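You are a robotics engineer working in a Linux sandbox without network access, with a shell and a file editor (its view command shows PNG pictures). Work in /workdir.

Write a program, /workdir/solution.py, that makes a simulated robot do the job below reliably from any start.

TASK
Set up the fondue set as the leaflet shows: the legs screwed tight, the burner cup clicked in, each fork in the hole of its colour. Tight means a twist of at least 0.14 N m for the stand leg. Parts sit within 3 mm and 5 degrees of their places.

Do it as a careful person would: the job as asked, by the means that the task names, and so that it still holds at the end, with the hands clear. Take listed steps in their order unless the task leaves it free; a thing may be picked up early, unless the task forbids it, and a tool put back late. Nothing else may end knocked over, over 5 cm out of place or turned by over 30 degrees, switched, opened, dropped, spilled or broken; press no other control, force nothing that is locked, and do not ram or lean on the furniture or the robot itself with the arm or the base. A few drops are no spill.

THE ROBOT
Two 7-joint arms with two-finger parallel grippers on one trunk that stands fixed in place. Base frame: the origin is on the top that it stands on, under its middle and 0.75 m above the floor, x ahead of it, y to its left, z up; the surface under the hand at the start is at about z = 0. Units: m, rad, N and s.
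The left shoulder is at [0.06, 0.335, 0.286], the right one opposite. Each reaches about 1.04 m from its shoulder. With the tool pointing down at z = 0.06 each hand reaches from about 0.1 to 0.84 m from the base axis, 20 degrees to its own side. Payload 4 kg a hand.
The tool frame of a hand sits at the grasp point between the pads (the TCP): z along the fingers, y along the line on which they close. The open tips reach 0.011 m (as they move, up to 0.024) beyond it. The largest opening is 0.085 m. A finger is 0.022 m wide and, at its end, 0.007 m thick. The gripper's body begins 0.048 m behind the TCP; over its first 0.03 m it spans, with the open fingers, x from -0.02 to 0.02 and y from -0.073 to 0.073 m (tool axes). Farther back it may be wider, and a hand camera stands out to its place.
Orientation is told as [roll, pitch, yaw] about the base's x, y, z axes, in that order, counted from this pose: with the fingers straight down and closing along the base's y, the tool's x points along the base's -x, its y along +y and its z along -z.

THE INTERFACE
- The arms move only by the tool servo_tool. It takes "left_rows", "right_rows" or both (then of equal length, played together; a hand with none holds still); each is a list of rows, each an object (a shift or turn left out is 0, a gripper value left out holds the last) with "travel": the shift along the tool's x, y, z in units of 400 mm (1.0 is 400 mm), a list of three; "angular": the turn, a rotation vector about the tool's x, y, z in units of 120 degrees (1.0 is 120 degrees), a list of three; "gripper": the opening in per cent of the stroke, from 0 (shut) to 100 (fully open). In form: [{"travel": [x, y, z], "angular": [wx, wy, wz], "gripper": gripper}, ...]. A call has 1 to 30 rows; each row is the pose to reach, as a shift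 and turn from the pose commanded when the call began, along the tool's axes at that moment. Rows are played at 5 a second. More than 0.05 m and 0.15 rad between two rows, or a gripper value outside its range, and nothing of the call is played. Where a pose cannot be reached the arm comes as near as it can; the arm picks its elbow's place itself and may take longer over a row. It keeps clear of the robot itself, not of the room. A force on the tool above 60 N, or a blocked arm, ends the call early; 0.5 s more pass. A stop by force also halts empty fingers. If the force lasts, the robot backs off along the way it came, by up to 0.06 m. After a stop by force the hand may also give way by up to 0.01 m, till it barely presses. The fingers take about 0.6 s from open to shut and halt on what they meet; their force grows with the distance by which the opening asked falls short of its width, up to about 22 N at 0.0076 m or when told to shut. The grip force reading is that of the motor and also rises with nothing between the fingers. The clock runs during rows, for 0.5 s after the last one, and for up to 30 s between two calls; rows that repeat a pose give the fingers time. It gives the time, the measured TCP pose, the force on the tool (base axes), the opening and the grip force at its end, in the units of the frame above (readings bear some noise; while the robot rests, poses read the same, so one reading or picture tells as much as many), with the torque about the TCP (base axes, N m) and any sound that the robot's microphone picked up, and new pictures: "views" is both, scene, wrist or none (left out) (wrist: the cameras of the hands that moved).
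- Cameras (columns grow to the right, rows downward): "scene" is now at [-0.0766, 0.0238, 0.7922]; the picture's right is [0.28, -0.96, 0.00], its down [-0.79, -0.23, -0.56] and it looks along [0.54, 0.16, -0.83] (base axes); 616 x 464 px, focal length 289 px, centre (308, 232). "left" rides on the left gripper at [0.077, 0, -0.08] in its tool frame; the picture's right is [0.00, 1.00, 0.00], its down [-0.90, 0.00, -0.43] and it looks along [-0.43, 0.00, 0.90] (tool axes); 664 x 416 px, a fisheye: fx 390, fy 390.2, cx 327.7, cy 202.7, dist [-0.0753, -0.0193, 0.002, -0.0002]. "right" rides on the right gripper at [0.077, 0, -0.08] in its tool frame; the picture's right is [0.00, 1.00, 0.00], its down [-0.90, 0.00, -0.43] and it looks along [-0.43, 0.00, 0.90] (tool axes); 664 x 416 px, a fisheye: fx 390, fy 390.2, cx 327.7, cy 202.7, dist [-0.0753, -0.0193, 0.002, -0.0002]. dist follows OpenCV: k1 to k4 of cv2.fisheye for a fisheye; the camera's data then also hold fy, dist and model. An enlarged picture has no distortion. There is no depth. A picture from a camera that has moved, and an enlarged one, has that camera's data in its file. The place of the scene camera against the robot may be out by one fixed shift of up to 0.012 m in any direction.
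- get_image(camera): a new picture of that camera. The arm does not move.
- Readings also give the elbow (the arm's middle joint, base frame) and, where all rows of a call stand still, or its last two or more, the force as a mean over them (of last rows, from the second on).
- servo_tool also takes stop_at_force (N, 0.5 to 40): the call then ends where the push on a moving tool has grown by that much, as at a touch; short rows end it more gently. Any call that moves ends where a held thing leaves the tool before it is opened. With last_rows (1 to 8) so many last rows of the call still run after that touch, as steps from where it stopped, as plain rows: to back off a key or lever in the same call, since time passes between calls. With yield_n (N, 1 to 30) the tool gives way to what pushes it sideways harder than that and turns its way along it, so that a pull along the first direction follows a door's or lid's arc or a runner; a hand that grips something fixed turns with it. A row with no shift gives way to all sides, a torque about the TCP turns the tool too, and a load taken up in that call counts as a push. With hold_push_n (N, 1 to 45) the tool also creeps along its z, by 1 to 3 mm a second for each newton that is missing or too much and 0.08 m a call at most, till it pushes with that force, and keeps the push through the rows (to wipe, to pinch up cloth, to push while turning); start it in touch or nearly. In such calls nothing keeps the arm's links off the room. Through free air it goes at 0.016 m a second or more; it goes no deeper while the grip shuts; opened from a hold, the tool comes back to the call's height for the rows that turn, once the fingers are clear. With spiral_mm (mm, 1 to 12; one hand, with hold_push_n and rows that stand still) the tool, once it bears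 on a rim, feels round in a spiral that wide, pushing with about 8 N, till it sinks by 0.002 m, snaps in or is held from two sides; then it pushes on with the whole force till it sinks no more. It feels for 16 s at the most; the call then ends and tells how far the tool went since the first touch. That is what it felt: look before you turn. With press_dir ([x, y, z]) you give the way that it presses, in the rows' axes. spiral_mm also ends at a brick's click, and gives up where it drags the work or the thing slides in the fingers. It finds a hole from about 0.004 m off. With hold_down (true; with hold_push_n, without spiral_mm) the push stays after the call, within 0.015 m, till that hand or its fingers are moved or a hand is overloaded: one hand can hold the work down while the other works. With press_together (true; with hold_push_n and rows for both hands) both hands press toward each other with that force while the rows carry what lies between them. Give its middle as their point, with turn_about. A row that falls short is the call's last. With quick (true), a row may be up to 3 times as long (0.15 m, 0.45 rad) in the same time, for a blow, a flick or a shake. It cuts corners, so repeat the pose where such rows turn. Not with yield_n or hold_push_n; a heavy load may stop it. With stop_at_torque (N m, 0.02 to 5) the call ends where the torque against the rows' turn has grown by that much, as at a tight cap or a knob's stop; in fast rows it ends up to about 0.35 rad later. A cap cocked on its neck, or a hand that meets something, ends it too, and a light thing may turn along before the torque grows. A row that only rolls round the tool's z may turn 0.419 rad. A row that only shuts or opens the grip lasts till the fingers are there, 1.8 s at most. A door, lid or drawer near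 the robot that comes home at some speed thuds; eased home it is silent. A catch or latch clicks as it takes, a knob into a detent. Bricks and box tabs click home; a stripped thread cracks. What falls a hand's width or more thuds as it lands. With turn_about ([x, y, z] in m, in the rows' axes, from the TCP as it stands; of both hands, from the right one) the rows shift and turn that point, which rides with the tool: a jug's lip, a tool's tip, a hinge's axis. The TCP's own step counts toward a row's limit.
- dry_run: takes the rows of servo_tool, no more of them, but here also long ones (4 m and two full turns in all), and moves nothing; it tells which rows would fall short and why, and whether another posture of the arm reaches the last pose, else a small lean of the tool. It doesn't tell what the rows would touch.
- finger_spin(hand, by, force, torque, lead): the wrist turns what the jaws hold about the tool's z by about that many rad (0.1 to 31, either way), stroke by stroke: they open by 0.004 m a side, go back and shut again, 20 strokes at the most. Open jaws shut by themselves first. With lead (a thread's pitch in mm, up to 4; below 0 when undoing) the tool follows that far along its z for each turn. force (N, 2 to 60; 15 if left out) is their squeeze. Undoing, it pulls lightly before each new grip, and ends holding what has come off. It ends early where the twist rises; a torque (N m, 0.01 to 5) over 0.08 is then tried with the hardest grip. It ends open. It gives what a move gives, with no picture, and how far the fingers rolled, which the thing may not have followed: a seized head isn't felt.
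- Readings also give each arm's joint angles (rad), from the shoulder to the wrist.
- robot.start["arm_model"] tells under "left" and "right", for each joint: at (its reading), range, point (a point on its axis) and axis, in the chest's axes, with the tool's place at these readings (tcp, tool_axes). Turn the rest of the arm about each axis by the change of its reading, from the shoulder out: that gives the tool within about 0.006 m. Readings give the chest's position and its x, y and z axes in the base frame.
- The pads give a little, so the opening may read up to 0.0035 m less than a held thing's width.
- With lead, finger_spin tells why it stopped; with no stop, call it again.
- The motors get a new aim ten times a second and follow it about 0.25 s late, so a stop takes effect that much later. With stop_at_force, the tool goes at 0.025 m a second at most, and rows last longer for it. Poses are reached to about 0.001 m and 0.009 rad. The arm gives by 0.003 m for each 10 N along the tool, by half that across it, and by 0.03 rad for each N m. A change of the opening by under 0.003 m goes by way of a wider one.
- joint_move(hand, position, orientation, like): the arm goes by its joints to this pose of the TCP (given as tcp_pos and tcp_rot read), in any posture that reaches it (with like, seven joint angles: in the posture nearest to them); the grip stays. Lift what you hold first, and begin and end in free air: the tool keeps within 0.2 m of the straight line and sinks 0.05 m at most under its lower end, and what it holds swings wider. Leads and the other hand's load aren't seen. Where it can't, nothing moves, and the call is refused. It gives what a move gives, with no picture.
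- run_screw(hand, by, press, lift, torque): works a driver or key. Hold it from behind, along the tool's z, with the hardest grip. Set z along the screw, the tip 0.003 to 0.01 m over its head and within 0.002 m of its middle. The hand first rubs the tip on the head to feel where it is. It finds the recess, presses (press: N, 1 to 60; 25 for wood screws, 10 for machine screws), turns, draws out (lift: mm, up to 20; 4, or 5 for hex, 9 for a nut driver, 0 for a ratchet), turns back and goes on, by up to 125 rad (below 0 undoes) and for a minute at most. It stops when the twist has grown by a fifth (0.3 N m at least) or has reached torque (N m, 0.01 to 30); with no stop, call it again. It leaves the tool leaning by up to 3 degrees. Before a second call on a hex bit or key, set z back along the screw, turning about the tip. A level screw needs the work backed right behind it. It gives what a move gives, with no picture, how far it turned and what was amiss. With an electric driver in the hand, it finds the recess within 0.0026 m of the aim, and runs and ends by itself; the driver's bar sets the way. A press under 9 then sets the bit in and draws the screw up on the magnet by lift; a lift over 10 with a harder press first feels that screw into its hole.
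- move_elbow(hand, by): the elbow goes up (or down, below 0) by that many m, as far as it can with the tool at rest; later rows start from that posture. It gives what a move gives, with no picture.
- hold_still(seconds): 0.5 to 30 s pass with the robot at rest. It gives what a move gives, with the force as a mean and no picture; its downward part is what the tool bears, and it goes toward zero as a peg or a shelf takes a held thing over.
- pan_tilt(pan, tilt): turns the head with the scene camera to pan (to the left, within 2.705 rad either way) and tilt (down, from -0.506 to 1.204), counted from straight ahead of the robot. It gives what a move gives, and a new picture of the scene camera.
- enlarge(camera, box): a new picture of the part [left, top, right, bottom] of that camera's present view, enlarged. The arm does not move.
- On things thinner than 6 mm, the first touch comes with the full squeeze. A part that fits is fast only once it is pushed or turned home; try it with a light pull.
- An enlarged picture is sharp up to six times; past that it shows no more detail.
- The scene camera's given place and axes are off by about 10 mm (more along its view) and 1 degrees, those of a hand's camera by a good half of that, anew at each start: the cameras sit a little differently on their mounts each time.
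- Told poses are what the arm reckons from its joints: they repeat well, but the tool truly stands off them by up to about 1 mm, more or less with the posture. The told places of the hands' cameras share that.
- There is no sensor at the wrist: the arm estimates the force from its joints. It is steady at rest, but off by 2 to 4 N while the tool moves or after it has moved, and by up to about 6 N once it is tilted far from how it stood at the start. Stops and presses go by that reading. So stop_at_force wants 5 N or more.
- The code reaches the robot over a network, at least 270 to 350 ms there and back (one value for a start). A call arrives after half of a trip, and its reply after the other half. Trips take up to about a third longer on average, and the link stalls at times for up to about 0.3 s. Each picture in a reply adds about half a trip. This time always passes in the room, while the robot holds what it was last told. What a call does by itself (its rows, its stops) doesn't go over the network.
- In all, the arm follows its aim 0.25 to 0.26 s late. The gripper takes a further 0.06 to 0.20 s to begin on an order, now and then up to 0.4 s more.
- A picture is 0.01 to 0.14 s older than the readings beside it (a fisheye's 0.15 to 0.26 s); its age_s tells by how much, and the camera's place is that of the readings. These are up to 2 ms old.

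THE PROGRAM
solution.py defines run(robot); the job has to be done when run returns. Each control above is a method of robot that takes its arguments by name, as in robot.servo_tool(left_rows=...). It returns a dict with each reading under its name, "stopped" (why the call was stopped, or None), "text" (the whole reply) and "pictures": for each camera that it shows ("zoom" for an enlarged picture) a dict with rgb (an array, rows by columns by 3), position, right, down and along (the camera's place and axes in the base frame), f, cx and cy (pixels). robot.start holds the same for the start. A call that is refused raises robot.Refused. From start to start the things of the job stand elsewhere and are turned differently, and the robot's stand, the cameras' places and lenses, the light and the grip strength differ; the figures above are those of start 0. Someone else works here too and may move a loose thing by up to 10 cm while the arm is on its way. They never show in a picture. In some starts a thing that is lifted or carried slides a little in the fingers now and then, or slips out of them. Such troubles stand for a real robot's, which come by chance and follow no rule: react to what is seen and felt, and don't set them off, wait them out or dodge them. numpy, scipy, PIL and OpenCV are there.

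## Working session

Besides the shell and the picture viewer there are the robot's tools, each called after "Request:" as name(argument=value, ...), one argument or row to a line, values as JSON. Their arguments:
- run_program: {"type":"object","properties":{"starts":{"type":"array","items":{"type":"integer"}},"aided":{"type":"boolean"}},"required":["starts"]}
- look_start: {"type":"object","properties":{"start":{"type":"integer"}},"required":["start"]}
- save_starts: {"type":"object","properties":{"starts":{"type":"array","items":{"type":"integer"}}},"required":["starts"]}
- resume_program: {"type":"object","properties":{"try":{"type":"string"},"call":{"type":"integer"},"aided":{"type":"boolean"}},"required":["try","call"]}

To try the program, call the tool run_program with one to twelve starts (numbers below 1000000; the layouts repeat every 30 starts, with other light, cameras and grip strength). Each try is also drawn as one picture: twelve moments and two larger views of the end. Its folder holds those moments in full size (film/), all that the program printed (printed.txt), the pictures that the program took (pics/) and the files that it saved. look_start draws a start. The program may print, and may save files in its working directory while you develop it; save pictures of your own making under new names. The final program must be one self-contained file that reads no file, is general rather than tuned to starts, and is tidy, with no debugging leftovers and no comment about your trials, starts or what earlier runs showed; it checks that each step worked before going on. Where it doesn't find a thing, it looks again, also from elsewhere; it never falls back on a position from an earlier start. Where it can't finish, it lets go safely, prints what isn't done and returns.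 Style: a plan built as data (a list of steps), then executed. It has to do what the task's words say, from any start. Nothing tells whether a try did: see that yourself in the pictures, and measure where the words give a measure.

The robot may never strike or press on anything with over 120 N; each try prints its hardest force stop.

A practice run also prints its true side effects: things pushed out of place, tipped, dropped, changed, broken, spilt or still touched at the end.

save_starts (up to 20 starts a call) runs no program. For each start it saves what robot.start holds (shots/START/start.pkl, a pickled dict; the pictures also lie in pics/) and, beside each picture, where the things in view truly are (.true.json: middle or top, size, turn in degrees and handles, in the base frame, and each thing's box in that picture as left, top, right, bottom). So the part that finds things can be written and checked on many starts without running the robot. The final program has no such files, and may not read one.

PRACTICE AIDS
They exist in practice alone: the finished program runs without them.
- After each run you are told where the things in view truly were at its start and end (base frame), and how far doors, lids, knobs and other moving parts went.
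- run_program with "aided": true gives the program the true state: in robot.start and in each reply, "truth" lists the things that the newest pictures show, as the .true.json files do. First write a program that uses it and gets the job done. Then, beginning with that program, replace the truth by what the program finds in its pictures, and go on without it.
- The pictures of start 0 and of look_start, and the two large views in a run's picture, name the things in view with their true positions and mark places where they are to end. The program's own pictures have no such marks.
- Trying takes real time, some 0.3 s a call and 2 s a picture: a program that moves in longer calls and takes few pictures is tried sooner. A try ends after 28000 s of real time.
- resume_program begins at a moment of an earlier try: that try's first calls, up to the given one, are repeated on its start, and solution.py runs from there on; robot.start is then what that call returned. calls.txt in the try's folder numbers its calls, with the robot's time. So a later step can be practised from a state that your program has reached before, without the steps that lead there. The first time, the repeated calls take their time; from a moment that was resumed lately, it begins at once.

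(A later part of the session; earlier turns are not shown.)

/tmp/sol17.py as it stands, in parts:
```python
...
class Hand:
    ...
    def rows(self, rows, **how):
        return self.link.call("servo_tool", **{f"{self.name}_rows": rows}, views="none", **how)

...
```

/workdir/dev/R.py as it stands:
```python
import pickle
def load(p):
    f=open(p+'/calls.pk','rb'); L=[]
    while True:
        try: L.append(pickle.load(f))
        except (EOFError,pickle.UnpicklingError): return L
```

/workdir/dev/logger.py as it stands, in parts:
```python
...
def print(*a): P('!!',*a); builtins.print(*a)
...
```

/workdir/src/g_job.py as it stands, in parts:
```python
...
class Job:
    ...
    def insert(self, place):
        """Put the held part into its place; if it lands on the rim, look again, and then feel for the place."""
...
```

```bash
cd /workdir
grep -n "" runs/018_start11/out.txt | cut -c1-220 | sed -n '/put the red fork/,$p'; python3 - <<'E'
import sys; sys.path.insert(0,'dev'); from R import load
for s in (0,4,9):
  L=load(f'runs/018_start{s}')
  print(s,max(r[3].get(h+'_grasp_force',0) for r in L[1:] for h in('left','right') if isinstance(r[3],dict)))
  for r in [r for r in L[1:] if r[1]=='finger_spin'][:14]:
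    h=r[2]['hand']; print(' ',r[0],r[3]['clock'],h,r[3][h+'_tcp_pos'],r[3][h+'_opening'],r[3][h+'_ft_torque'][2],r[3]['fingers rolled'],r[3]['strokes'],r[3]['stopped'])
E
```

```text
152:== put the red fork into its hole #380 t 969.0 cpu 31
153:   choose_carry #380 right cost 3.5 tilt 0.38 at [ 353.4 -339.5   22.0] cpu 2.0 
154:   review #383 0.72 err [ 0.2 -0.6 -0.0] lean 90.0/90  0.83/95 0.89/96 0.86/95 0.94/95
155:   pinpoint #385 True [-0.1 -1.2 -0.3 -0.3  0.2 -0.0] err [ 0.0 -0.3 -0.7] lean 89.7/90 0.91/94
156: # 395 REFUSED joint_move was refused: it found no way there; nothing moved
157:   in_hand #399 [ 0.7 -0.5 -1.1 -0.0 -0.4 -0.1] err [ 0.1 -0.1 -0.3] lean 0.3/0 0.81/93 0.77/93
158:   track_board #399 [ 0.7 -0.3 -0.0  0.0 -0.0 -0.3] 0.92/36
159:   in_hand #404 [ 0.0  2.9 -0.2  1.1 -0.0  0.0] err [ 0.9 -0.0 -1.3] lean 0.8/0 0.80/93 0.74/93
160:   track_board #404 [ 0.2  0.1  0.0  0.0 -0.0 -0.1] 0.80/44
161: # 408 servo_tool 1023.2 stopped in row 30 (right hand): force
162:   lower #408 short -1.8 F [ 2.2 -1.1  0.5] 
163:   track_board #412 [-1.5  0.6 -0.8  0.1  0.0  0.4] 0.84/235
164:   sits #412 True [-1.3  1.9 -0.8  0.3  0.4 -0.0] err [-0.6  1.1 -1.2] lean 0.6/0 0.92/71 0.96/71
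165:== put the yellow fork into its hole #412 t 1027.0 cpu 34
166:   choose_carry #412 right cost 4.3 tilt 0.20 at [ 393.1 -252.1   22.0] cpu 2.6 
167:   review #417 0.96 err [ 0.4 -0.6 -0.0] lean 90.0/90  0.90/97 0.91/97 0.91/97 0.89/98
168:   pinpoint #419 True [ 0.1  0.2  0.0  0.0 -0.0  0.0] err [ 0.5 -0.6  0.2] lean 90.0/90 0.84/101
169:   in_hand #430 [-0.5  2.0 -0.1  1.2  0.1 -0.1] err [ 0.7 -0.9  0.6] lean 1.1/0 0.82/102 0.84/102
170:   track_board #430 [0.0 0.0 0.0 0.0 0.0 0.0] 
171:   in_hand #435 [-0.1 -0.1  0.0 -0.0  0.1  0.0] err [ 0.7 -0.5  0.6] lean 0.7/2 0.82/102 0.88/102
172:   track_board #435 [ 0.4  0.2 -0.5  0.0 -0.0 -0.2] 0.87/87
173: # 439 servo_tool 1072.3 stopped in row 4 (right hand): force
174:   lower #439 short 102.1 F [ 3.0 -1.1  0.4] 
175:   in_hand #445 [ 0.0  0.2 -0.0  0.1  0.0  0.0] err [ 1.3 -0.8 -0.1] lean 0.2/1 0.84/102 0.85/102
176:   track_board #445 [ 0.6 -0.3 -0.8  0.1 -0.0 -0.0] 0.88/90
177: # 449 servo_tool 1082.8 stopped in row 4 (right hand): force
178:   lower #449 short 102.4 F [ 1.7 -0.5 -0.6] 
179: # 450 servo_tool 1095.1 the right tool went since the first touch: [0.0027, 0.0011, -0.0798]
180:   in_hand #456 [ 0.4  1.0  0.1  0.5 -0.1  0.0] err [ 0.1 -0.4  0.6] lean 0.6/1 0.87/102 0.90/102
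181:   track_board #456 [-0.3  0.1 -0.4  0.0 -0.0 -0.1] 0.87/90
182: # 460 servo_tool 1108.8 stopped in row 4 (right hand): force
183:   lower #460 short 102.2 F [ 2.1 -1.3  2.1] 
184: # 461 servo_tool 1119.0 the right tool went since the first touch: [0.002, -0.0007, -0.08]
185:   in_hand #467 [-0.3  0.9 -0.1  0.3  0.1  0.0] err [ 0.6 -0.9 -0.1] lean 0.5/1 0.84/102 0.84/102
186:   track_board #467 [-0.0  0.4 -0.5  0.0 -0.0  0.1] 0.92/90
187: # 471 servo_tool 1132.7 stopped in row 4 (right hand): force
188:   lower #471 short 101.9 F [ 2.0 -1.1 -0.6] 
189: # 472 servo_tool 1145.0 the right tool went since the first touch: [0.0, -0.0047, -0.0801]
190:!! put the yellow fork into its hole: the right hand fell short by 0.020 m: no stop
191: # 476 joint_move 1157.8 heard: thud
192: # 479 servo_tool 1167.6 stopped in row 20 (right hand): force
193:   lower #479 short 6.1 F [ 4.1 -0.4  0.3] 
194:   choose_carry #481 right cost 1.8 tilt 0.38 at [364.1 449.5   6.5] cpu 0.5 
195:   review #484 0.83 err [ 0.0 -1.8  0.5] lean 90.0/90  0.83/95
196:   pinpoint #486 True [ 0.3 -1.9 -0.2  0.1 -0.3 -0.0] err [-0.1 -1.6 -1.6] lean 90.1/90 0.88/98
197:   in_hand #500 [-0.8  0.2 -0.3  0.2  0.4  0.1] err [-0.3  0.8  0.7] lean 0.5/0 0.77/98 0.77/98
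198:   track_board #500 None 0.07/122 0.23/31
199:!! put the yellow fork into its hole: the board is not where it was
200:!! put the yellow fork into its hole: the right hand fell short by 0.018 m: no stop
201: # 510 servo_tool 1225.8 stopped in row 7 (right hand): force
202:   lower #510 short 44.8 F [ 1.1  0.2 -0.4] 
203:   track_board #516 None 0.13/277 0.32/178
204:   track_board #519 None 0.18/292 0.15/297
205:   track_board #522 None 0.14/299 0.17/307
206:!! Stopped: the board was not found again. Not done: put the yellow fork into its hole; put the green fork into its hole; put the blue fork into its hole; put the white fork into its hole; put the purple fork into it
0 22.5
  65 187.5 left [0.4702, 0.1407, 0.0811] 0.0252 -0.01 16.232 6 None
  66 252.3 left [0.4698, 0.1386, 0.0805] 0.0252 -0.17 9.425 6 it turns too hard, or the strokes slip, at about 0.18 N m
  109 373.3 left [0.3561, 0.2052, 0.0814] 0.0252 0.0 14.661 6 None
  110 439.8 left [0.358, 0.2057, 0.08] 0.0252 -0.06 11.414 6 None
  111 509.6 left [0.3567, 0.2048, 0.0835] 0.0252 0.0 13.614 5 None
  126 596.8 right [0.356, 0.2082, 0.085] 0.0252 -0.04 9.076 7 it turns too hard, or the strokes slip, at about 0.21 N m
  169 714.9 right [0.3564, 0.0758, 0.0814] 0.0252 -0.19 14.312 6 None
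  170 779.0 right [0.3562, 0.0764, 0.0805] 0.0252 -0.03 10.437 6 it turns too hard, or the strokes slip, at about 0.18 N m
4 21.3
  64 175.7 right [0.4705, -0.0605, 0.0808] 0.0253 0.05 15.882 6 None
  65 236.2 right [0.4731, -0.0605, 0.0802] 0.0253 0.06 12.566 5 None
  66 295.9 right [0.4758, -0.0581, 0.0823] 0.0253 0.05 9.425 6 None
  79 387.1 left [0.4701, -0.0596, 0.0852] 0.0253 -0.04 16.406 6 None
  80 452.7 left [0.4732, -0.0621, 0.086] 0.0253 0.06 12.566 5 None
  81 518.5 left [0.473, -0.0607, 0.087] 0.0253 0.08 12.566 5 None
  96 612.6 right [0.4706, -0.0605, 0.0854] 0.0253 0.03 14.312 6 None
  97 677.7 right [0.4737, -0.0594, 0.0857] 0.0253 0.11 12.566 5 None
  98 741.7 right [0.4712, -0.0607, 0.0873] 0.0253 0.03 12.566 5 None
  113 838.6 left [0.4731, -0.0591, 0.0852] 0.0253 0.06 9.215 8 it turns too hard, or the strokes slip, at about 0.19 N m
  156 954.9 left [0.3599, 0.0057, 0.0816] 0.0253 0.13 14.661 6 None
  157 1037.4 left [0.3625, 0.0023, 0.0805] 0.0253 0.0 15.307 7 None
  158 1108.0 left [0.3627, 0.0058, 0.0827] 0.0253 -0.08 13.09 5 None
  173 1203.9 right [0.3614, 0.006, 0.0848] 0.0253 0.02 15.359 6 None
9 22.8
  63 195.2 right [0.4697, 0.0396, 0.0803] 0.0248 -0.03 17.104 6 None
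  64 248.5 right [0.4693, 0.0394, 0.0788] 0.0252 -0.08 8.727 5 it turns too hard, or the strokes slip, at about 0.17 N m
  107 382.3 right [0.3575, 0.1052, 0.0818] 0.0252 -0.03 17.104 6 None
  108 452.2 right [0.3547, 0.1009, 0.0816] 0.0252 0.01 12.566 6 None
  109 519.2 right [0.3575, 0.1045, 0.0833] 0.0252 -0.14 7.592 7 it turns too hard, or the strokes slip, at about 0.18 N m
  152 638.5 right [0.3573, -0.0249, 0.0821] 0.0248 -0.11 14.486 6 None
  153 698.0 right [0.3579, -0.0248, 0.0798] 0.0252 -0.03 12.566 5 None
  154 758.5 right [0.3566, -0.0252, 0.0815] 0.0252 -0.09 9.425 6 None
  169 856.2 left [0.3555, -0.0227, 0.0863] 0.0252 -0.03 13.09 7 None
  170 919.1 left [0.3549, -0.0208, 0.0886] 0.0252 0.04 9.425 6 None
  171 981.9 left [0.3545, -0.0239, 0.0908] 0.0452 -0.06 9.599 5 None
  187 1044.6 right [0.3558, -0.024, 0.084] 0.0252 -0.12 5.934 4 it turns too hard, or the strokes slip, at about 0.17 N m
```

```bash
cd /workdir; python3 - <<'E'
import sys; sys.path.insert(0,'dev'); from R import load
import numpy as np
for s in (12,25,5,7):
  L=load(f'runs/018_start{s}'); last=None; o=[]
  for r in L[1:]:
    if isinstance(r[3],dict) and r[3].get('cams'):
      for t in r[3].get('truth',[]):
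        if t['name']=='fondue pot':
          v=(t['yaw'],t['tilt'],t['foot_top_z'][0])
          if v!=last: o.append((r[0],*v)); last=v
  print(s,o)
L=load('runs/018_start11')
for r in L[1:]:
  if 470<=r[0]<=479:
    k=dict(r[2]); rows=k.pop('right_rows',None); R=r[3]
    print(r[0],r[1],len(rows or []),np.round(np.array(rows[-1].get('travel',[0]))*400,1) if rows else '',{a:b for a,b in k.items() if a not in('like','views','press_dir','orientation')},R.get('right_tcp_pos'),R.get('right_tcp_rot'),R.get('right_wrist_force'),R.get('right_joint angles'),[l[:200] for l in R['text'].split('\n') if not l.startswith(('left','right','chest','head','clock'))])
E
grep -n "" runs/018_start12/out.txt | cut -c1-200 | sed -n '/put the pot on/,/put the red/p'
```

```text
12 [(4, 90.0, 0, 0.0), (301, 59.0, 2, 0.142), (306, 59.0, 1, 0.117), (314, 59.0, 0, 0.105)]
25 [(4, 89.0, 0, 0.0), (302, 79.0, 1, 0.145), (307, 79.0, 1, 0.117), (315, 79.0, 0, 0.105)]
5 [(4, 88.0, 0, 0.0), (317, 110.0, 2, 0.138), (318, 110.0, 2, 0.14), (322, 107.0, 3, 0.112), (323, 107.0, 3, 0.113), (330, 107.0, 0, 0.105)]
7 [(4, 92.0, 0, 0.0), (300, 108.0, 1, 0.144), (305, 108.0, 1, 0.116), (306, 108.0, 1, 0.117), (313, 108.0, 0, 0.105)]
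470 servo_tool 1 [-0.1  0.3  0.7] {} [0.3559, -0.1794, 0.2678] [0.024, -1.408, 2.072] [3.7, 1.5, -1.4] [-0.26, 0.784, -0.014, 1.801, -0.806, 1.796, -0.408] []
471 servo_tool 30 [117.3  -1.2  19. ] {'stop_at_force': 7} [0.3562, -0.1788, 0.2609] [0.016, -1.408, 2.079] [2.0, -1.1, -0.6] [-0.26, 0.798, -0.016, 1.803, -0.805, 1.784, -0.398] ["stopped in row 4 (right hand): the force on the tool changed by as much as was asked; the commanded pose now lies on the row's line, as far along as the tool got"]
472 servo_tool 5 [0] {'hold_push_n': 8, 'spiral_mm': 4} [0.3562, -0.1838, 0.1809] [0.145, -1.405, 1.951] [1.9, -0.3, -2.2] [-0.26, 0.972, -0.005, 1.787, -0.777, 1.677, -0.295] ['the right tool went since the first touch: [0.0, -0.0047, -0.0801]']
473 servo_tool 18 [-85.9   2.1 -14.2] {} [0.3635, -0.1805, 0.2492] [0.019, -1.354, 2.053] [4.8, 6.9, -19.6] [-0.265, 0.787, -0.016, 1.799, -0.801, 1.733, -0.41] []
474 servo_tool 1 [0] {} [0.3636, -0.1808, 0.2496] [0.016, -1.354, 2.056] [5.3, 5.8, -19.0] [-0.267, 0.787, -0.016, 1.801, -0.801, 1.735, -0.41] []
475 servo_tool 14 [-132.8    0.5  -29.3] {} [0.3622, -0.1887, 0.4045] [0.103, -1.398, 1.995] [1.4, -1.9, -18.6] [-0.504, 0.583, -0.368, 1.653, -0.826, 1.915, -0.831] []
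476 joint_move 0  {'hand': 'right', 'position': [0.43123632500295617, 0.07925594946694026, 0.2768040204256008]} [0.4307, 0.0794, 0.2761] [-0.583, -0.285, -2.721] [1.8, -0.4, -2.4] [0.391, 0.733, -0.246, 1.103, -0.459, 1.494, -0.178] ['heard: thud']
477 joint_move 0  {'hand': 'right', 'position': [0.36409358295467936, 0.3169240808480974, 0.1627917793605358]} [0.3639, 0.3169, 0.1629] [-0.003, 0.166, -1.571] [2.6, -0.5, -1.9] [1.093, 1.016, -0.014, 0.682, -0.07, 1.299, 0.487] []
478 servo_tool 4 [-14.7   0.5  88.1] {} [0.3647, 0.3172, 0.0734] [0.003, 0.162, -1.571] [1.5, -1.0, 0.9] [1.093, 1.087, -0.019, 0.817, -0.059, 1.091, 0.496] []
479 servo_tool 22 [-10.6  -0.8  62.9] {'stop_at_force': 7} [0.3648, 0.3172, 0.0257] [0.004, 0.176, -1.579] [4.1, -0.4, 0.3] [1.086, 1.136, -0.028, 0.873, -0.061, 0.976, 0.496] ["stopped in row 20 (right hand): the force on the tool changed by as much as was asked; the commanded pose now lies on the row's line, as far along as the tool got"]
116:== put the pot on the ring #283 t 784.3 cpu 25
117:   choose_carry #283 right cost 0.9 tilt 0.08 at [472.5 139.9   0.0] cpu 0.9 
118:   search #286 found ['pot'] 0.99/133 0.22/134 0.18/135 0.07/138
119:   review #286 0.99 err [-25.4 -12.5  -0.5] lean 0.0/0 yaw 142.3/90.0  0.94/141
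120:   choose_carry #286 right cost 0.7 tilt 0.08 at [471.9 139.9   0.0] cpu 0.7 
121:   review #289 0.92 err [-24.9 -11.7  -0.5] lean 0.0/0 yaw 140.8/90.0  0.96/139
122:   pinpoint #291 True [-0.3  0.3  0.0  0.0  0.0  0.1] err [-24.9 -12.1  -0.5] lean 0.0/0 yaw 140.9/90.0 0.99/133
123:   in_hand #302 [-0.2  0.9  0.2  0.5 -0.2 -0.1] err [-27.5   2.2   2.3] lean 0.9/2 yaw 110.0/59.0 0.80/86 0.59/108
124:   track_board #302 [ 0.2 -0.3  0.3 -0.0 -0.0 -0.1] 0.89/217
125:   in_hand #307 [-0.1  0.4  0.2  0.2  0.0 -0.1] err [-27.6   2.7   2.2] lean 0.1/1 yaw 110.0/59.0 0.79/86 0.59/108
126:   track_board #307 [-0.1  0.1  0.3 -0.0 -0.0 -0.0] 0.91/173
127: # 311 servo_tool 821.0 stopped in row 10 (right hand): force
128:   lower #311 short 1.1 F [ 0.3  0.4 -1.9] 
129:   track_board #315 [ 0.5  0.0  0.7 -0.0 -0.1  0.0] 0.87/270
130:   sits #315 True [ 0.5 -0.2 -0.0  0.0 -0.2  0.1] err [-27.0   2.7   0.1] lean 0.3/0 yaw 110.2/59.0 0.91/142 0.94/142
131:== put the crock into the pot #315 t 825.0 cpu 28
132:   choose_carry #315 left cost 2.0 tilt 0.00 at [391.3 400.6   0.0] cpu 2.0 
133:   review #319 0.85 err [0.9 0.3 0.0] lean 0.0/0  0.85/171
134:   pinpoint #321 True [-0.6 -0.3  0.0  0.0  0.0  0.0] err [ 0.3 -0.0  0.0] lean 0.0/0 0.86/158
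135:   in_hand #332 [-0.0 -0.7  0.4 -0.2  0.6 -0.0] err [ 1.0 -0.3  2.5] lean 0.7/1 0.63/128 0.58/136
136:   track_board #332 [ 0.4 -0.8  1.0 -0.1 -0.1 -0.3] 0.84/263
137:   in_hand #337 [ 0.0 -0.1 -0.1 -0.0 -0.0 -0.1] err [0.2 0.3 1.1] lean 0.4/2 0.63/128 0.59/136
138:   track_board #337 [-0.3  0.6  0.7 -0.1 -0.1  0.0] 0.84/257
139: # 340 servo_tool 864.6 stopped in row 17 (left hand): force
140:   lower #340 short 0.5 F [-1.1 -0.5 -0.6] 
141:   track_board #344 [ 0.1 -0.2  0.7 -0.0 -0.0  0.0] 0.83/263
142:   sits #344 True [-0.4 -1.2  0.1 -0.2  0.1 -0.5] err [ 0.5 -0.6  0.8] lean 0.3/0 0.84/172 0.87/172
143:== put the lid on #344 t 868.3 cpu 30
144:   choose_carry #344 right cost 1.6 tilt 0.00 at [ 262.9 -565.0    0.0] cpu 1.1 
145:   review #349 0.99 err [ 0.1  0.3 -1.0] lean 0.0/0  0.99/80
146:   pinpoint #351 True [ 0.5  0.3  0.0  0.0  0.0 -0.0] err [ 0.6  0.6 -1.0] lean 0.0/0 0.97/70
147:   in_hand #364 [ 0.3 -0.0  0.2 -0.1  0.1  0.0] err [-0.6  0.2 -1.0] lean 0.2/0 1.00/70 0.99/70
148:   track_board #364 [-0.7  0.5  0.1  0.0 -0.0  0.5] 0.81/281
149:   in_hand #369 [ 0.0 -0.0  0.0  0.0  0.0  0.0] err [-0.9 -0.3 -0.1] lean 0.2/0 0.96/70 0.97/70
150:   track_board #369 [-0.2 -0.0  0.2  0.0 -0.0 -0.2] 0.82/276
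151: # 373 servo_tool 911.9 stopped in row 11 (right hand): force
152:   lower #373 short -0.0 F [0.4 2.0 0.7] 
153:   track_board #377 [ 0.3  0.2  0.1 -0.0 -0.0  0.0] 0.78/287
154:   sits #377 True [-0.1  0.2  0.8  0.1 -0.2 -0.0] err [-0.2  0.5 -0.0] lean 0.3/0 0.96/80 1.00/80
155:== put the red fork into its hole #377 t 915.6 cpu 32
```

```bash
cd /workdir; ls runs/018_start12/pics/*.png | xargs -n1 basename | tr '\n' ' ' | sed 's/_zoom.png//g'; echo; python3 - <<'E'
import sys; sys.path.insert(0,'dev'); from R import load
print([r[0] for r in load('runs/018_start12')[1:] if r[1]=='enlarge'])
E
ls runs/018_start12/pics | tail -4; ls runs/018_start12
```

```text
000_left.png 000_right.png 000_scene.png 005 008 012 014 017 023 026 030 037 039 052 053 058 059 068 069 072 074 087 088 094 096 107 108 112 113 121 122 125 127 139 140 146 148 160 161 164 165 173 174 177 179 190 191 195 197 208 209 214 215 222 223 227 229 240 241 245 246 253 254 260 262 273 274 278 279 285 286 290 292 302 303 307 308 315 316 319 323 325 335 336 340 341 348 349 354 356 366 367 371 372 378 379 385 387 399 400 404 405 412 413 416 418 432 433 437 438 444 445 451 453 464 465 469 470 475 476 483 485 496 497 501 502 509 510 515 517 528 529 533 534 541 542 545 547 561 562 566 567 574 575 579 582 584 596 597 601 602 609 610 
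[4, 6, 9, 11, 13, 18, 20, 23, 28, 30, 40, 41, 45, 46, 53, 54, 57, 59, 68, 69, 74, 76, 86, 87, 91, 92, 99, 100, 103, 105, 114, 115, 121, 123, 134, 135, 138, 139, 146, 147, 150, 152, 161, 162, 166, 168, 179, 180, 184, 185, 192, 193, 197, 199, 209, 210, 214, 215, 222, 223, 228, 230, 241, 242, 246, 247, 253, 254, 257, 259, 269, 270, 274, 275, 282, 283, 286, 289, 291, 301, 302, 306, 307, 314, 315, 319, 321, 331, 332, 336, 337, 343, 344, 349, 351, 363, 364, 368, 369, 376, 377, 380, 382, 395, 396, 400, 401, 407, 408, 413, 415, 426, 427, 431, 432, 437, 438, 444, 446, 457, 458, 462, 463, 470, 471, 475, 477, 488, 489, 493, 494, 501, 502, 505, 507, 520, 521, 525, 526, 533, 534, 538, 541, 543, 554, 555, 559, 560, 567, 568]
609_zoom.json
609_zoom.png
610_zoom.json
610_zoom.png
calls.pk
calls.txt
cases.pk
film
film.png
out.txt
pics
printed.txt
solution.py
```

```bash
cd /workdir; python3 - <<'E'
p='dev/C.py'; s=open(p).read()
s=s.replace("        s.cases=[];","        s.files=dict(zip([r[0] for r in L[1:] if r[1]=='enlarge'],sorted(glob.glob(s.dir+'/pics/*_zoom.png'),key=lambda f:int(os.path.basename(f).split('_')[0]))))\n        s.cases=[];")
s=s.replace("Image.open(f'{s.dir}/pics/{n:03d}_zoom.png')","Image.open(s.files[n])")
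open(p,'w').write(s)
E
python3 /tmp/x.py && echo ok
```

```text
ok
```

View /tmp/v.png

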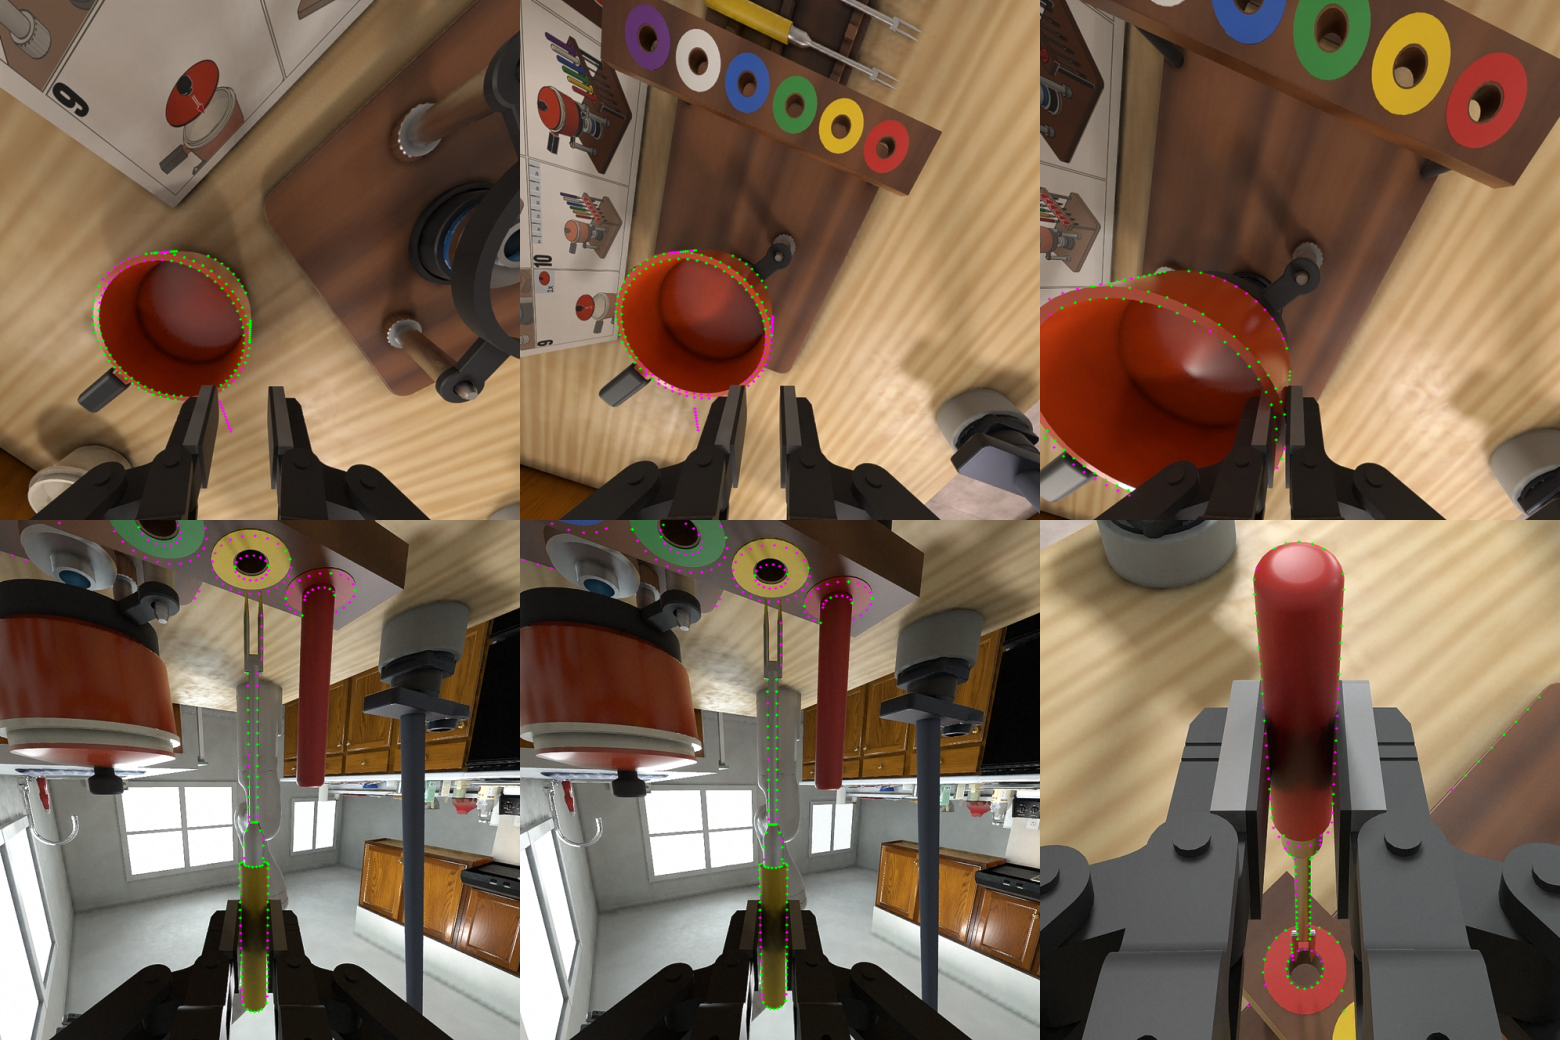

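```bash
cd /workdir; for s in 0 1 2 4 5 7 8 9 10 12 25; do echo "-- $s"; awk '/^==/{step=$0} /MOVED|False|None|REFUSED|heard: (thud|pop|crack)|went since|!!|left the tool/{ if ($0 !~ /finger_spin|come tight|set is set/) print substr(step,4,22) "|" substr($0,1,150)} /lower #/{ if ($4>3 || $4<-3.5) print substr(step,4,22) "|" $0}' runs/018_start$s/out.txt; done
```

```text
-- 0
put the yellow fork in|   lower #444 short 102.4 F [-0.4  1.6  0.2] 
put the yellow fork in|   lower #454 short 101.9 F [0.1 0.2 1.4] 
put the yellow fork in| # 455 servo_tool 1247.6 the right tool went since the first touch: [0.0031, -0.002, -0.0804]
put the green fork int| # 484 REFUSED joint_move was refused: it found no way there; nothing moved
put the blue fork into|   lower #534 short 101.7 F [0.9 0.4 0.6] 
put the blue fork into|   lower #543 short 102.2 F [1.3 1.8 2.9] 
put the blue fork into| # 544 servo_tool 1402.6 the right tool went since the first touch: [0.0021, -0.0034, -0.0798]
put the blue fork into|   lower #554 short 102.2 F [-0.5  0.4  1.6] 
put the blue fork into| # 555 servo_tool 1432.5 the right tool went since the first touch: [0.001, -0.0053, -0.0801]
put the blue fork into|   lower #565 short 101.8 F [-0.3  0.7  0.7] 
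put the blue fork into| # 566 servo_tool 1458.8 the right tool went since the first touch: [0.0011, -0.004, -0.0799]
put the blue fork into|!! put the blue fork into its hole: the blue fork does not go into its place
put the blue fork into|   lower #574 short 10.2 F [ 0.0 -1.2  1.6] 
-- 1
put the damper on the | # 236 joint_move 741.0 heard: thud | stopped (left hand): the held thing left the tool
put the damper on the |!! put the damper on the tin: the left arm was stopped: stopped (left hand): the held thing left the tool; the commanded pose is now the measured one
put the green fork int| # 471 REFUSED joint_move was refused: it found no way there; nothing moved
put the white fork int|   lower #554 short 101.0 F [ 0.7 -3.0  0.6] 
put the purple fork in| # 584 REFUSED joint_move was refused: it found no way there; nothing moved
-- 2
click the burner cup i| # 175 servo_tool 630.5 stopped in row 8 (left hand): the held thing left the tool
click the burner cup i|!! click the burner cup in: the left hand fell short by 0.043 m: stopped in row 8 (left hand): the held thing left the tool; the commanded pose is now
click the burner cup i|   lower #201 short 13.0 F [ 0.5 -0.7 -1.6] 
put the lid on #383 t | # 396 servo_tool 988.0 heard: thud
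put the lid on #383 t |!! put the lid on: the lid has slipped from the fingers
put the lid on #383 t | # 397 servo_tool 989.1 stopped in row 1 (right hand): the held thing left the tool
put the red fork into |   lower #454 short 99.8 F [1.6 0.5 1.5] 
put the red fork into |   lower #464 short 99.6 F [ 0.3 -0.2  1.0] 
put the red fork into | # 465 servo_tool 1098.6 the right tool went since the first touch: [0.002, -0.0007, -0.0802]
put the yellow fork in|   lower #495 short 99.9 F [ 1.6 -0.5  1.0] 
-- 4
screw the third leg on|!! Stopped: it failed too often. Not done: screw the third leg on; click the burner cup in; put the fuel tin into the cup; put the damper on the tin; 
-- 5
click the burner cup i|   lower #179 short 4.5 F [-0.6 -1.4 -0.8] 
put the red fork into | # 405 REFUSED joint_move was refused: it found no way there; nothing moved
-- 7
put the damper on the |   pinpoint #221 False [0.0 0.0 0.0 0.0 0.0 0.0] err [61.7  2.5  0.0] lean 0.0/0 0.00/69
put the damper on the |   review #225 0.89 err [-0.1  0.7  0.0] lean 0.0/0 [damper MOVED [-61.8  -1.7   0.0]] 0.08/72
put the red fork into | # 393 REFUSED joint_move was refused: it found no way there; nothing moved
-- 8
screw the third leg on| # 132 REFUSED joint_move was refused: it found no way there; nothing moved
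put the lid on #349 t |   pinpoint #355 False [0.0 0.0 0.0 0.0 0.0 0.0] err [-50.5 -19.4  -1.0] lean 0.0/0 0.03/71
put the lid on #349 t |   review #359 0.99 err [-0.2  0.1 -1.0] lean 0.0/0 [lid MOVED [50.3 19.4  0.0]] 0.06/80
put the red fork into | # 403 REFUSED joint_move was refused: it found no way there; nothing moved
put the red fork into |   lower #416 short 100.3 F [0.1 0.3 3.7] 
put the yellow fork in| # 446 REFUSED joint_move was refused: it found no way there; nothing moved
put the green fork int| # 481 REFUSED joint_move was refused: it found no way there; nothing moved
-- 9
put the pot on the rin|   review #320 0.00 None [pot MOVED None] 0.84/155
put the lid on #384 t | # 399 joint_move 1381.5 stopped (right hand): the held thing left the tool
put the lid on #384 t |!! put the lid on: the right arm was stopped: stopped (right hand): the held thing left the tool; the commanded pose is now the measured one
put the red fork into | # 444 REFUSED joint_move was refused: it found no way there; nothing moved
put the green fork int|   review #501 0.77 err [-9.0 -0.6 -0.0] lean 90.0/90 [green fork MOVED [-8.9 -0.9  0.0]] 0.87/95 0.79/97 0.89/95 0.93/87
put the green fork int|   lower #525 short -8.7 F [2.1 0.6 3.8] 
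put the blue fork into| # 548 REFUSED joint_move was refused: it found no way there; nothing moved
-- 10
screw the first leg on|   sits #72 False [ 0.7  1.3 -3.0  0.2 -0.3  1.5] err [0.5 0.4 1.7] lean 0.3/0 0.39/112 0.11/112 0.75/112 0.89/112
click the burner cup i|   lower #187 short 4.0 F [0.6 0.6 2.2] 
-- 12
put the red fork into | # 391 REFUSED joint_move was refused: it found no way there; nothing moved
put the purple fork in|   review #538 0.77 err [-9.8  0.3 -0.0] lean 90.0/90 [purple fork MOVED [-10.4   0.8   0.0]] 0.95/96
put the purple fork in|   review #541 0.79 err [-0.0  0.6 -0.0] lean 90.0/90 [purple fork MOVED [9.8 0.4 0.0]] 0.93/95
-- 25
put the crock into the| # 319 REFUSED joint_move was refused: it found no way there; nothing moved
put the yellow fork in| # 424 REFUSED joint_move was refused: it found no way there; nothing moved
```

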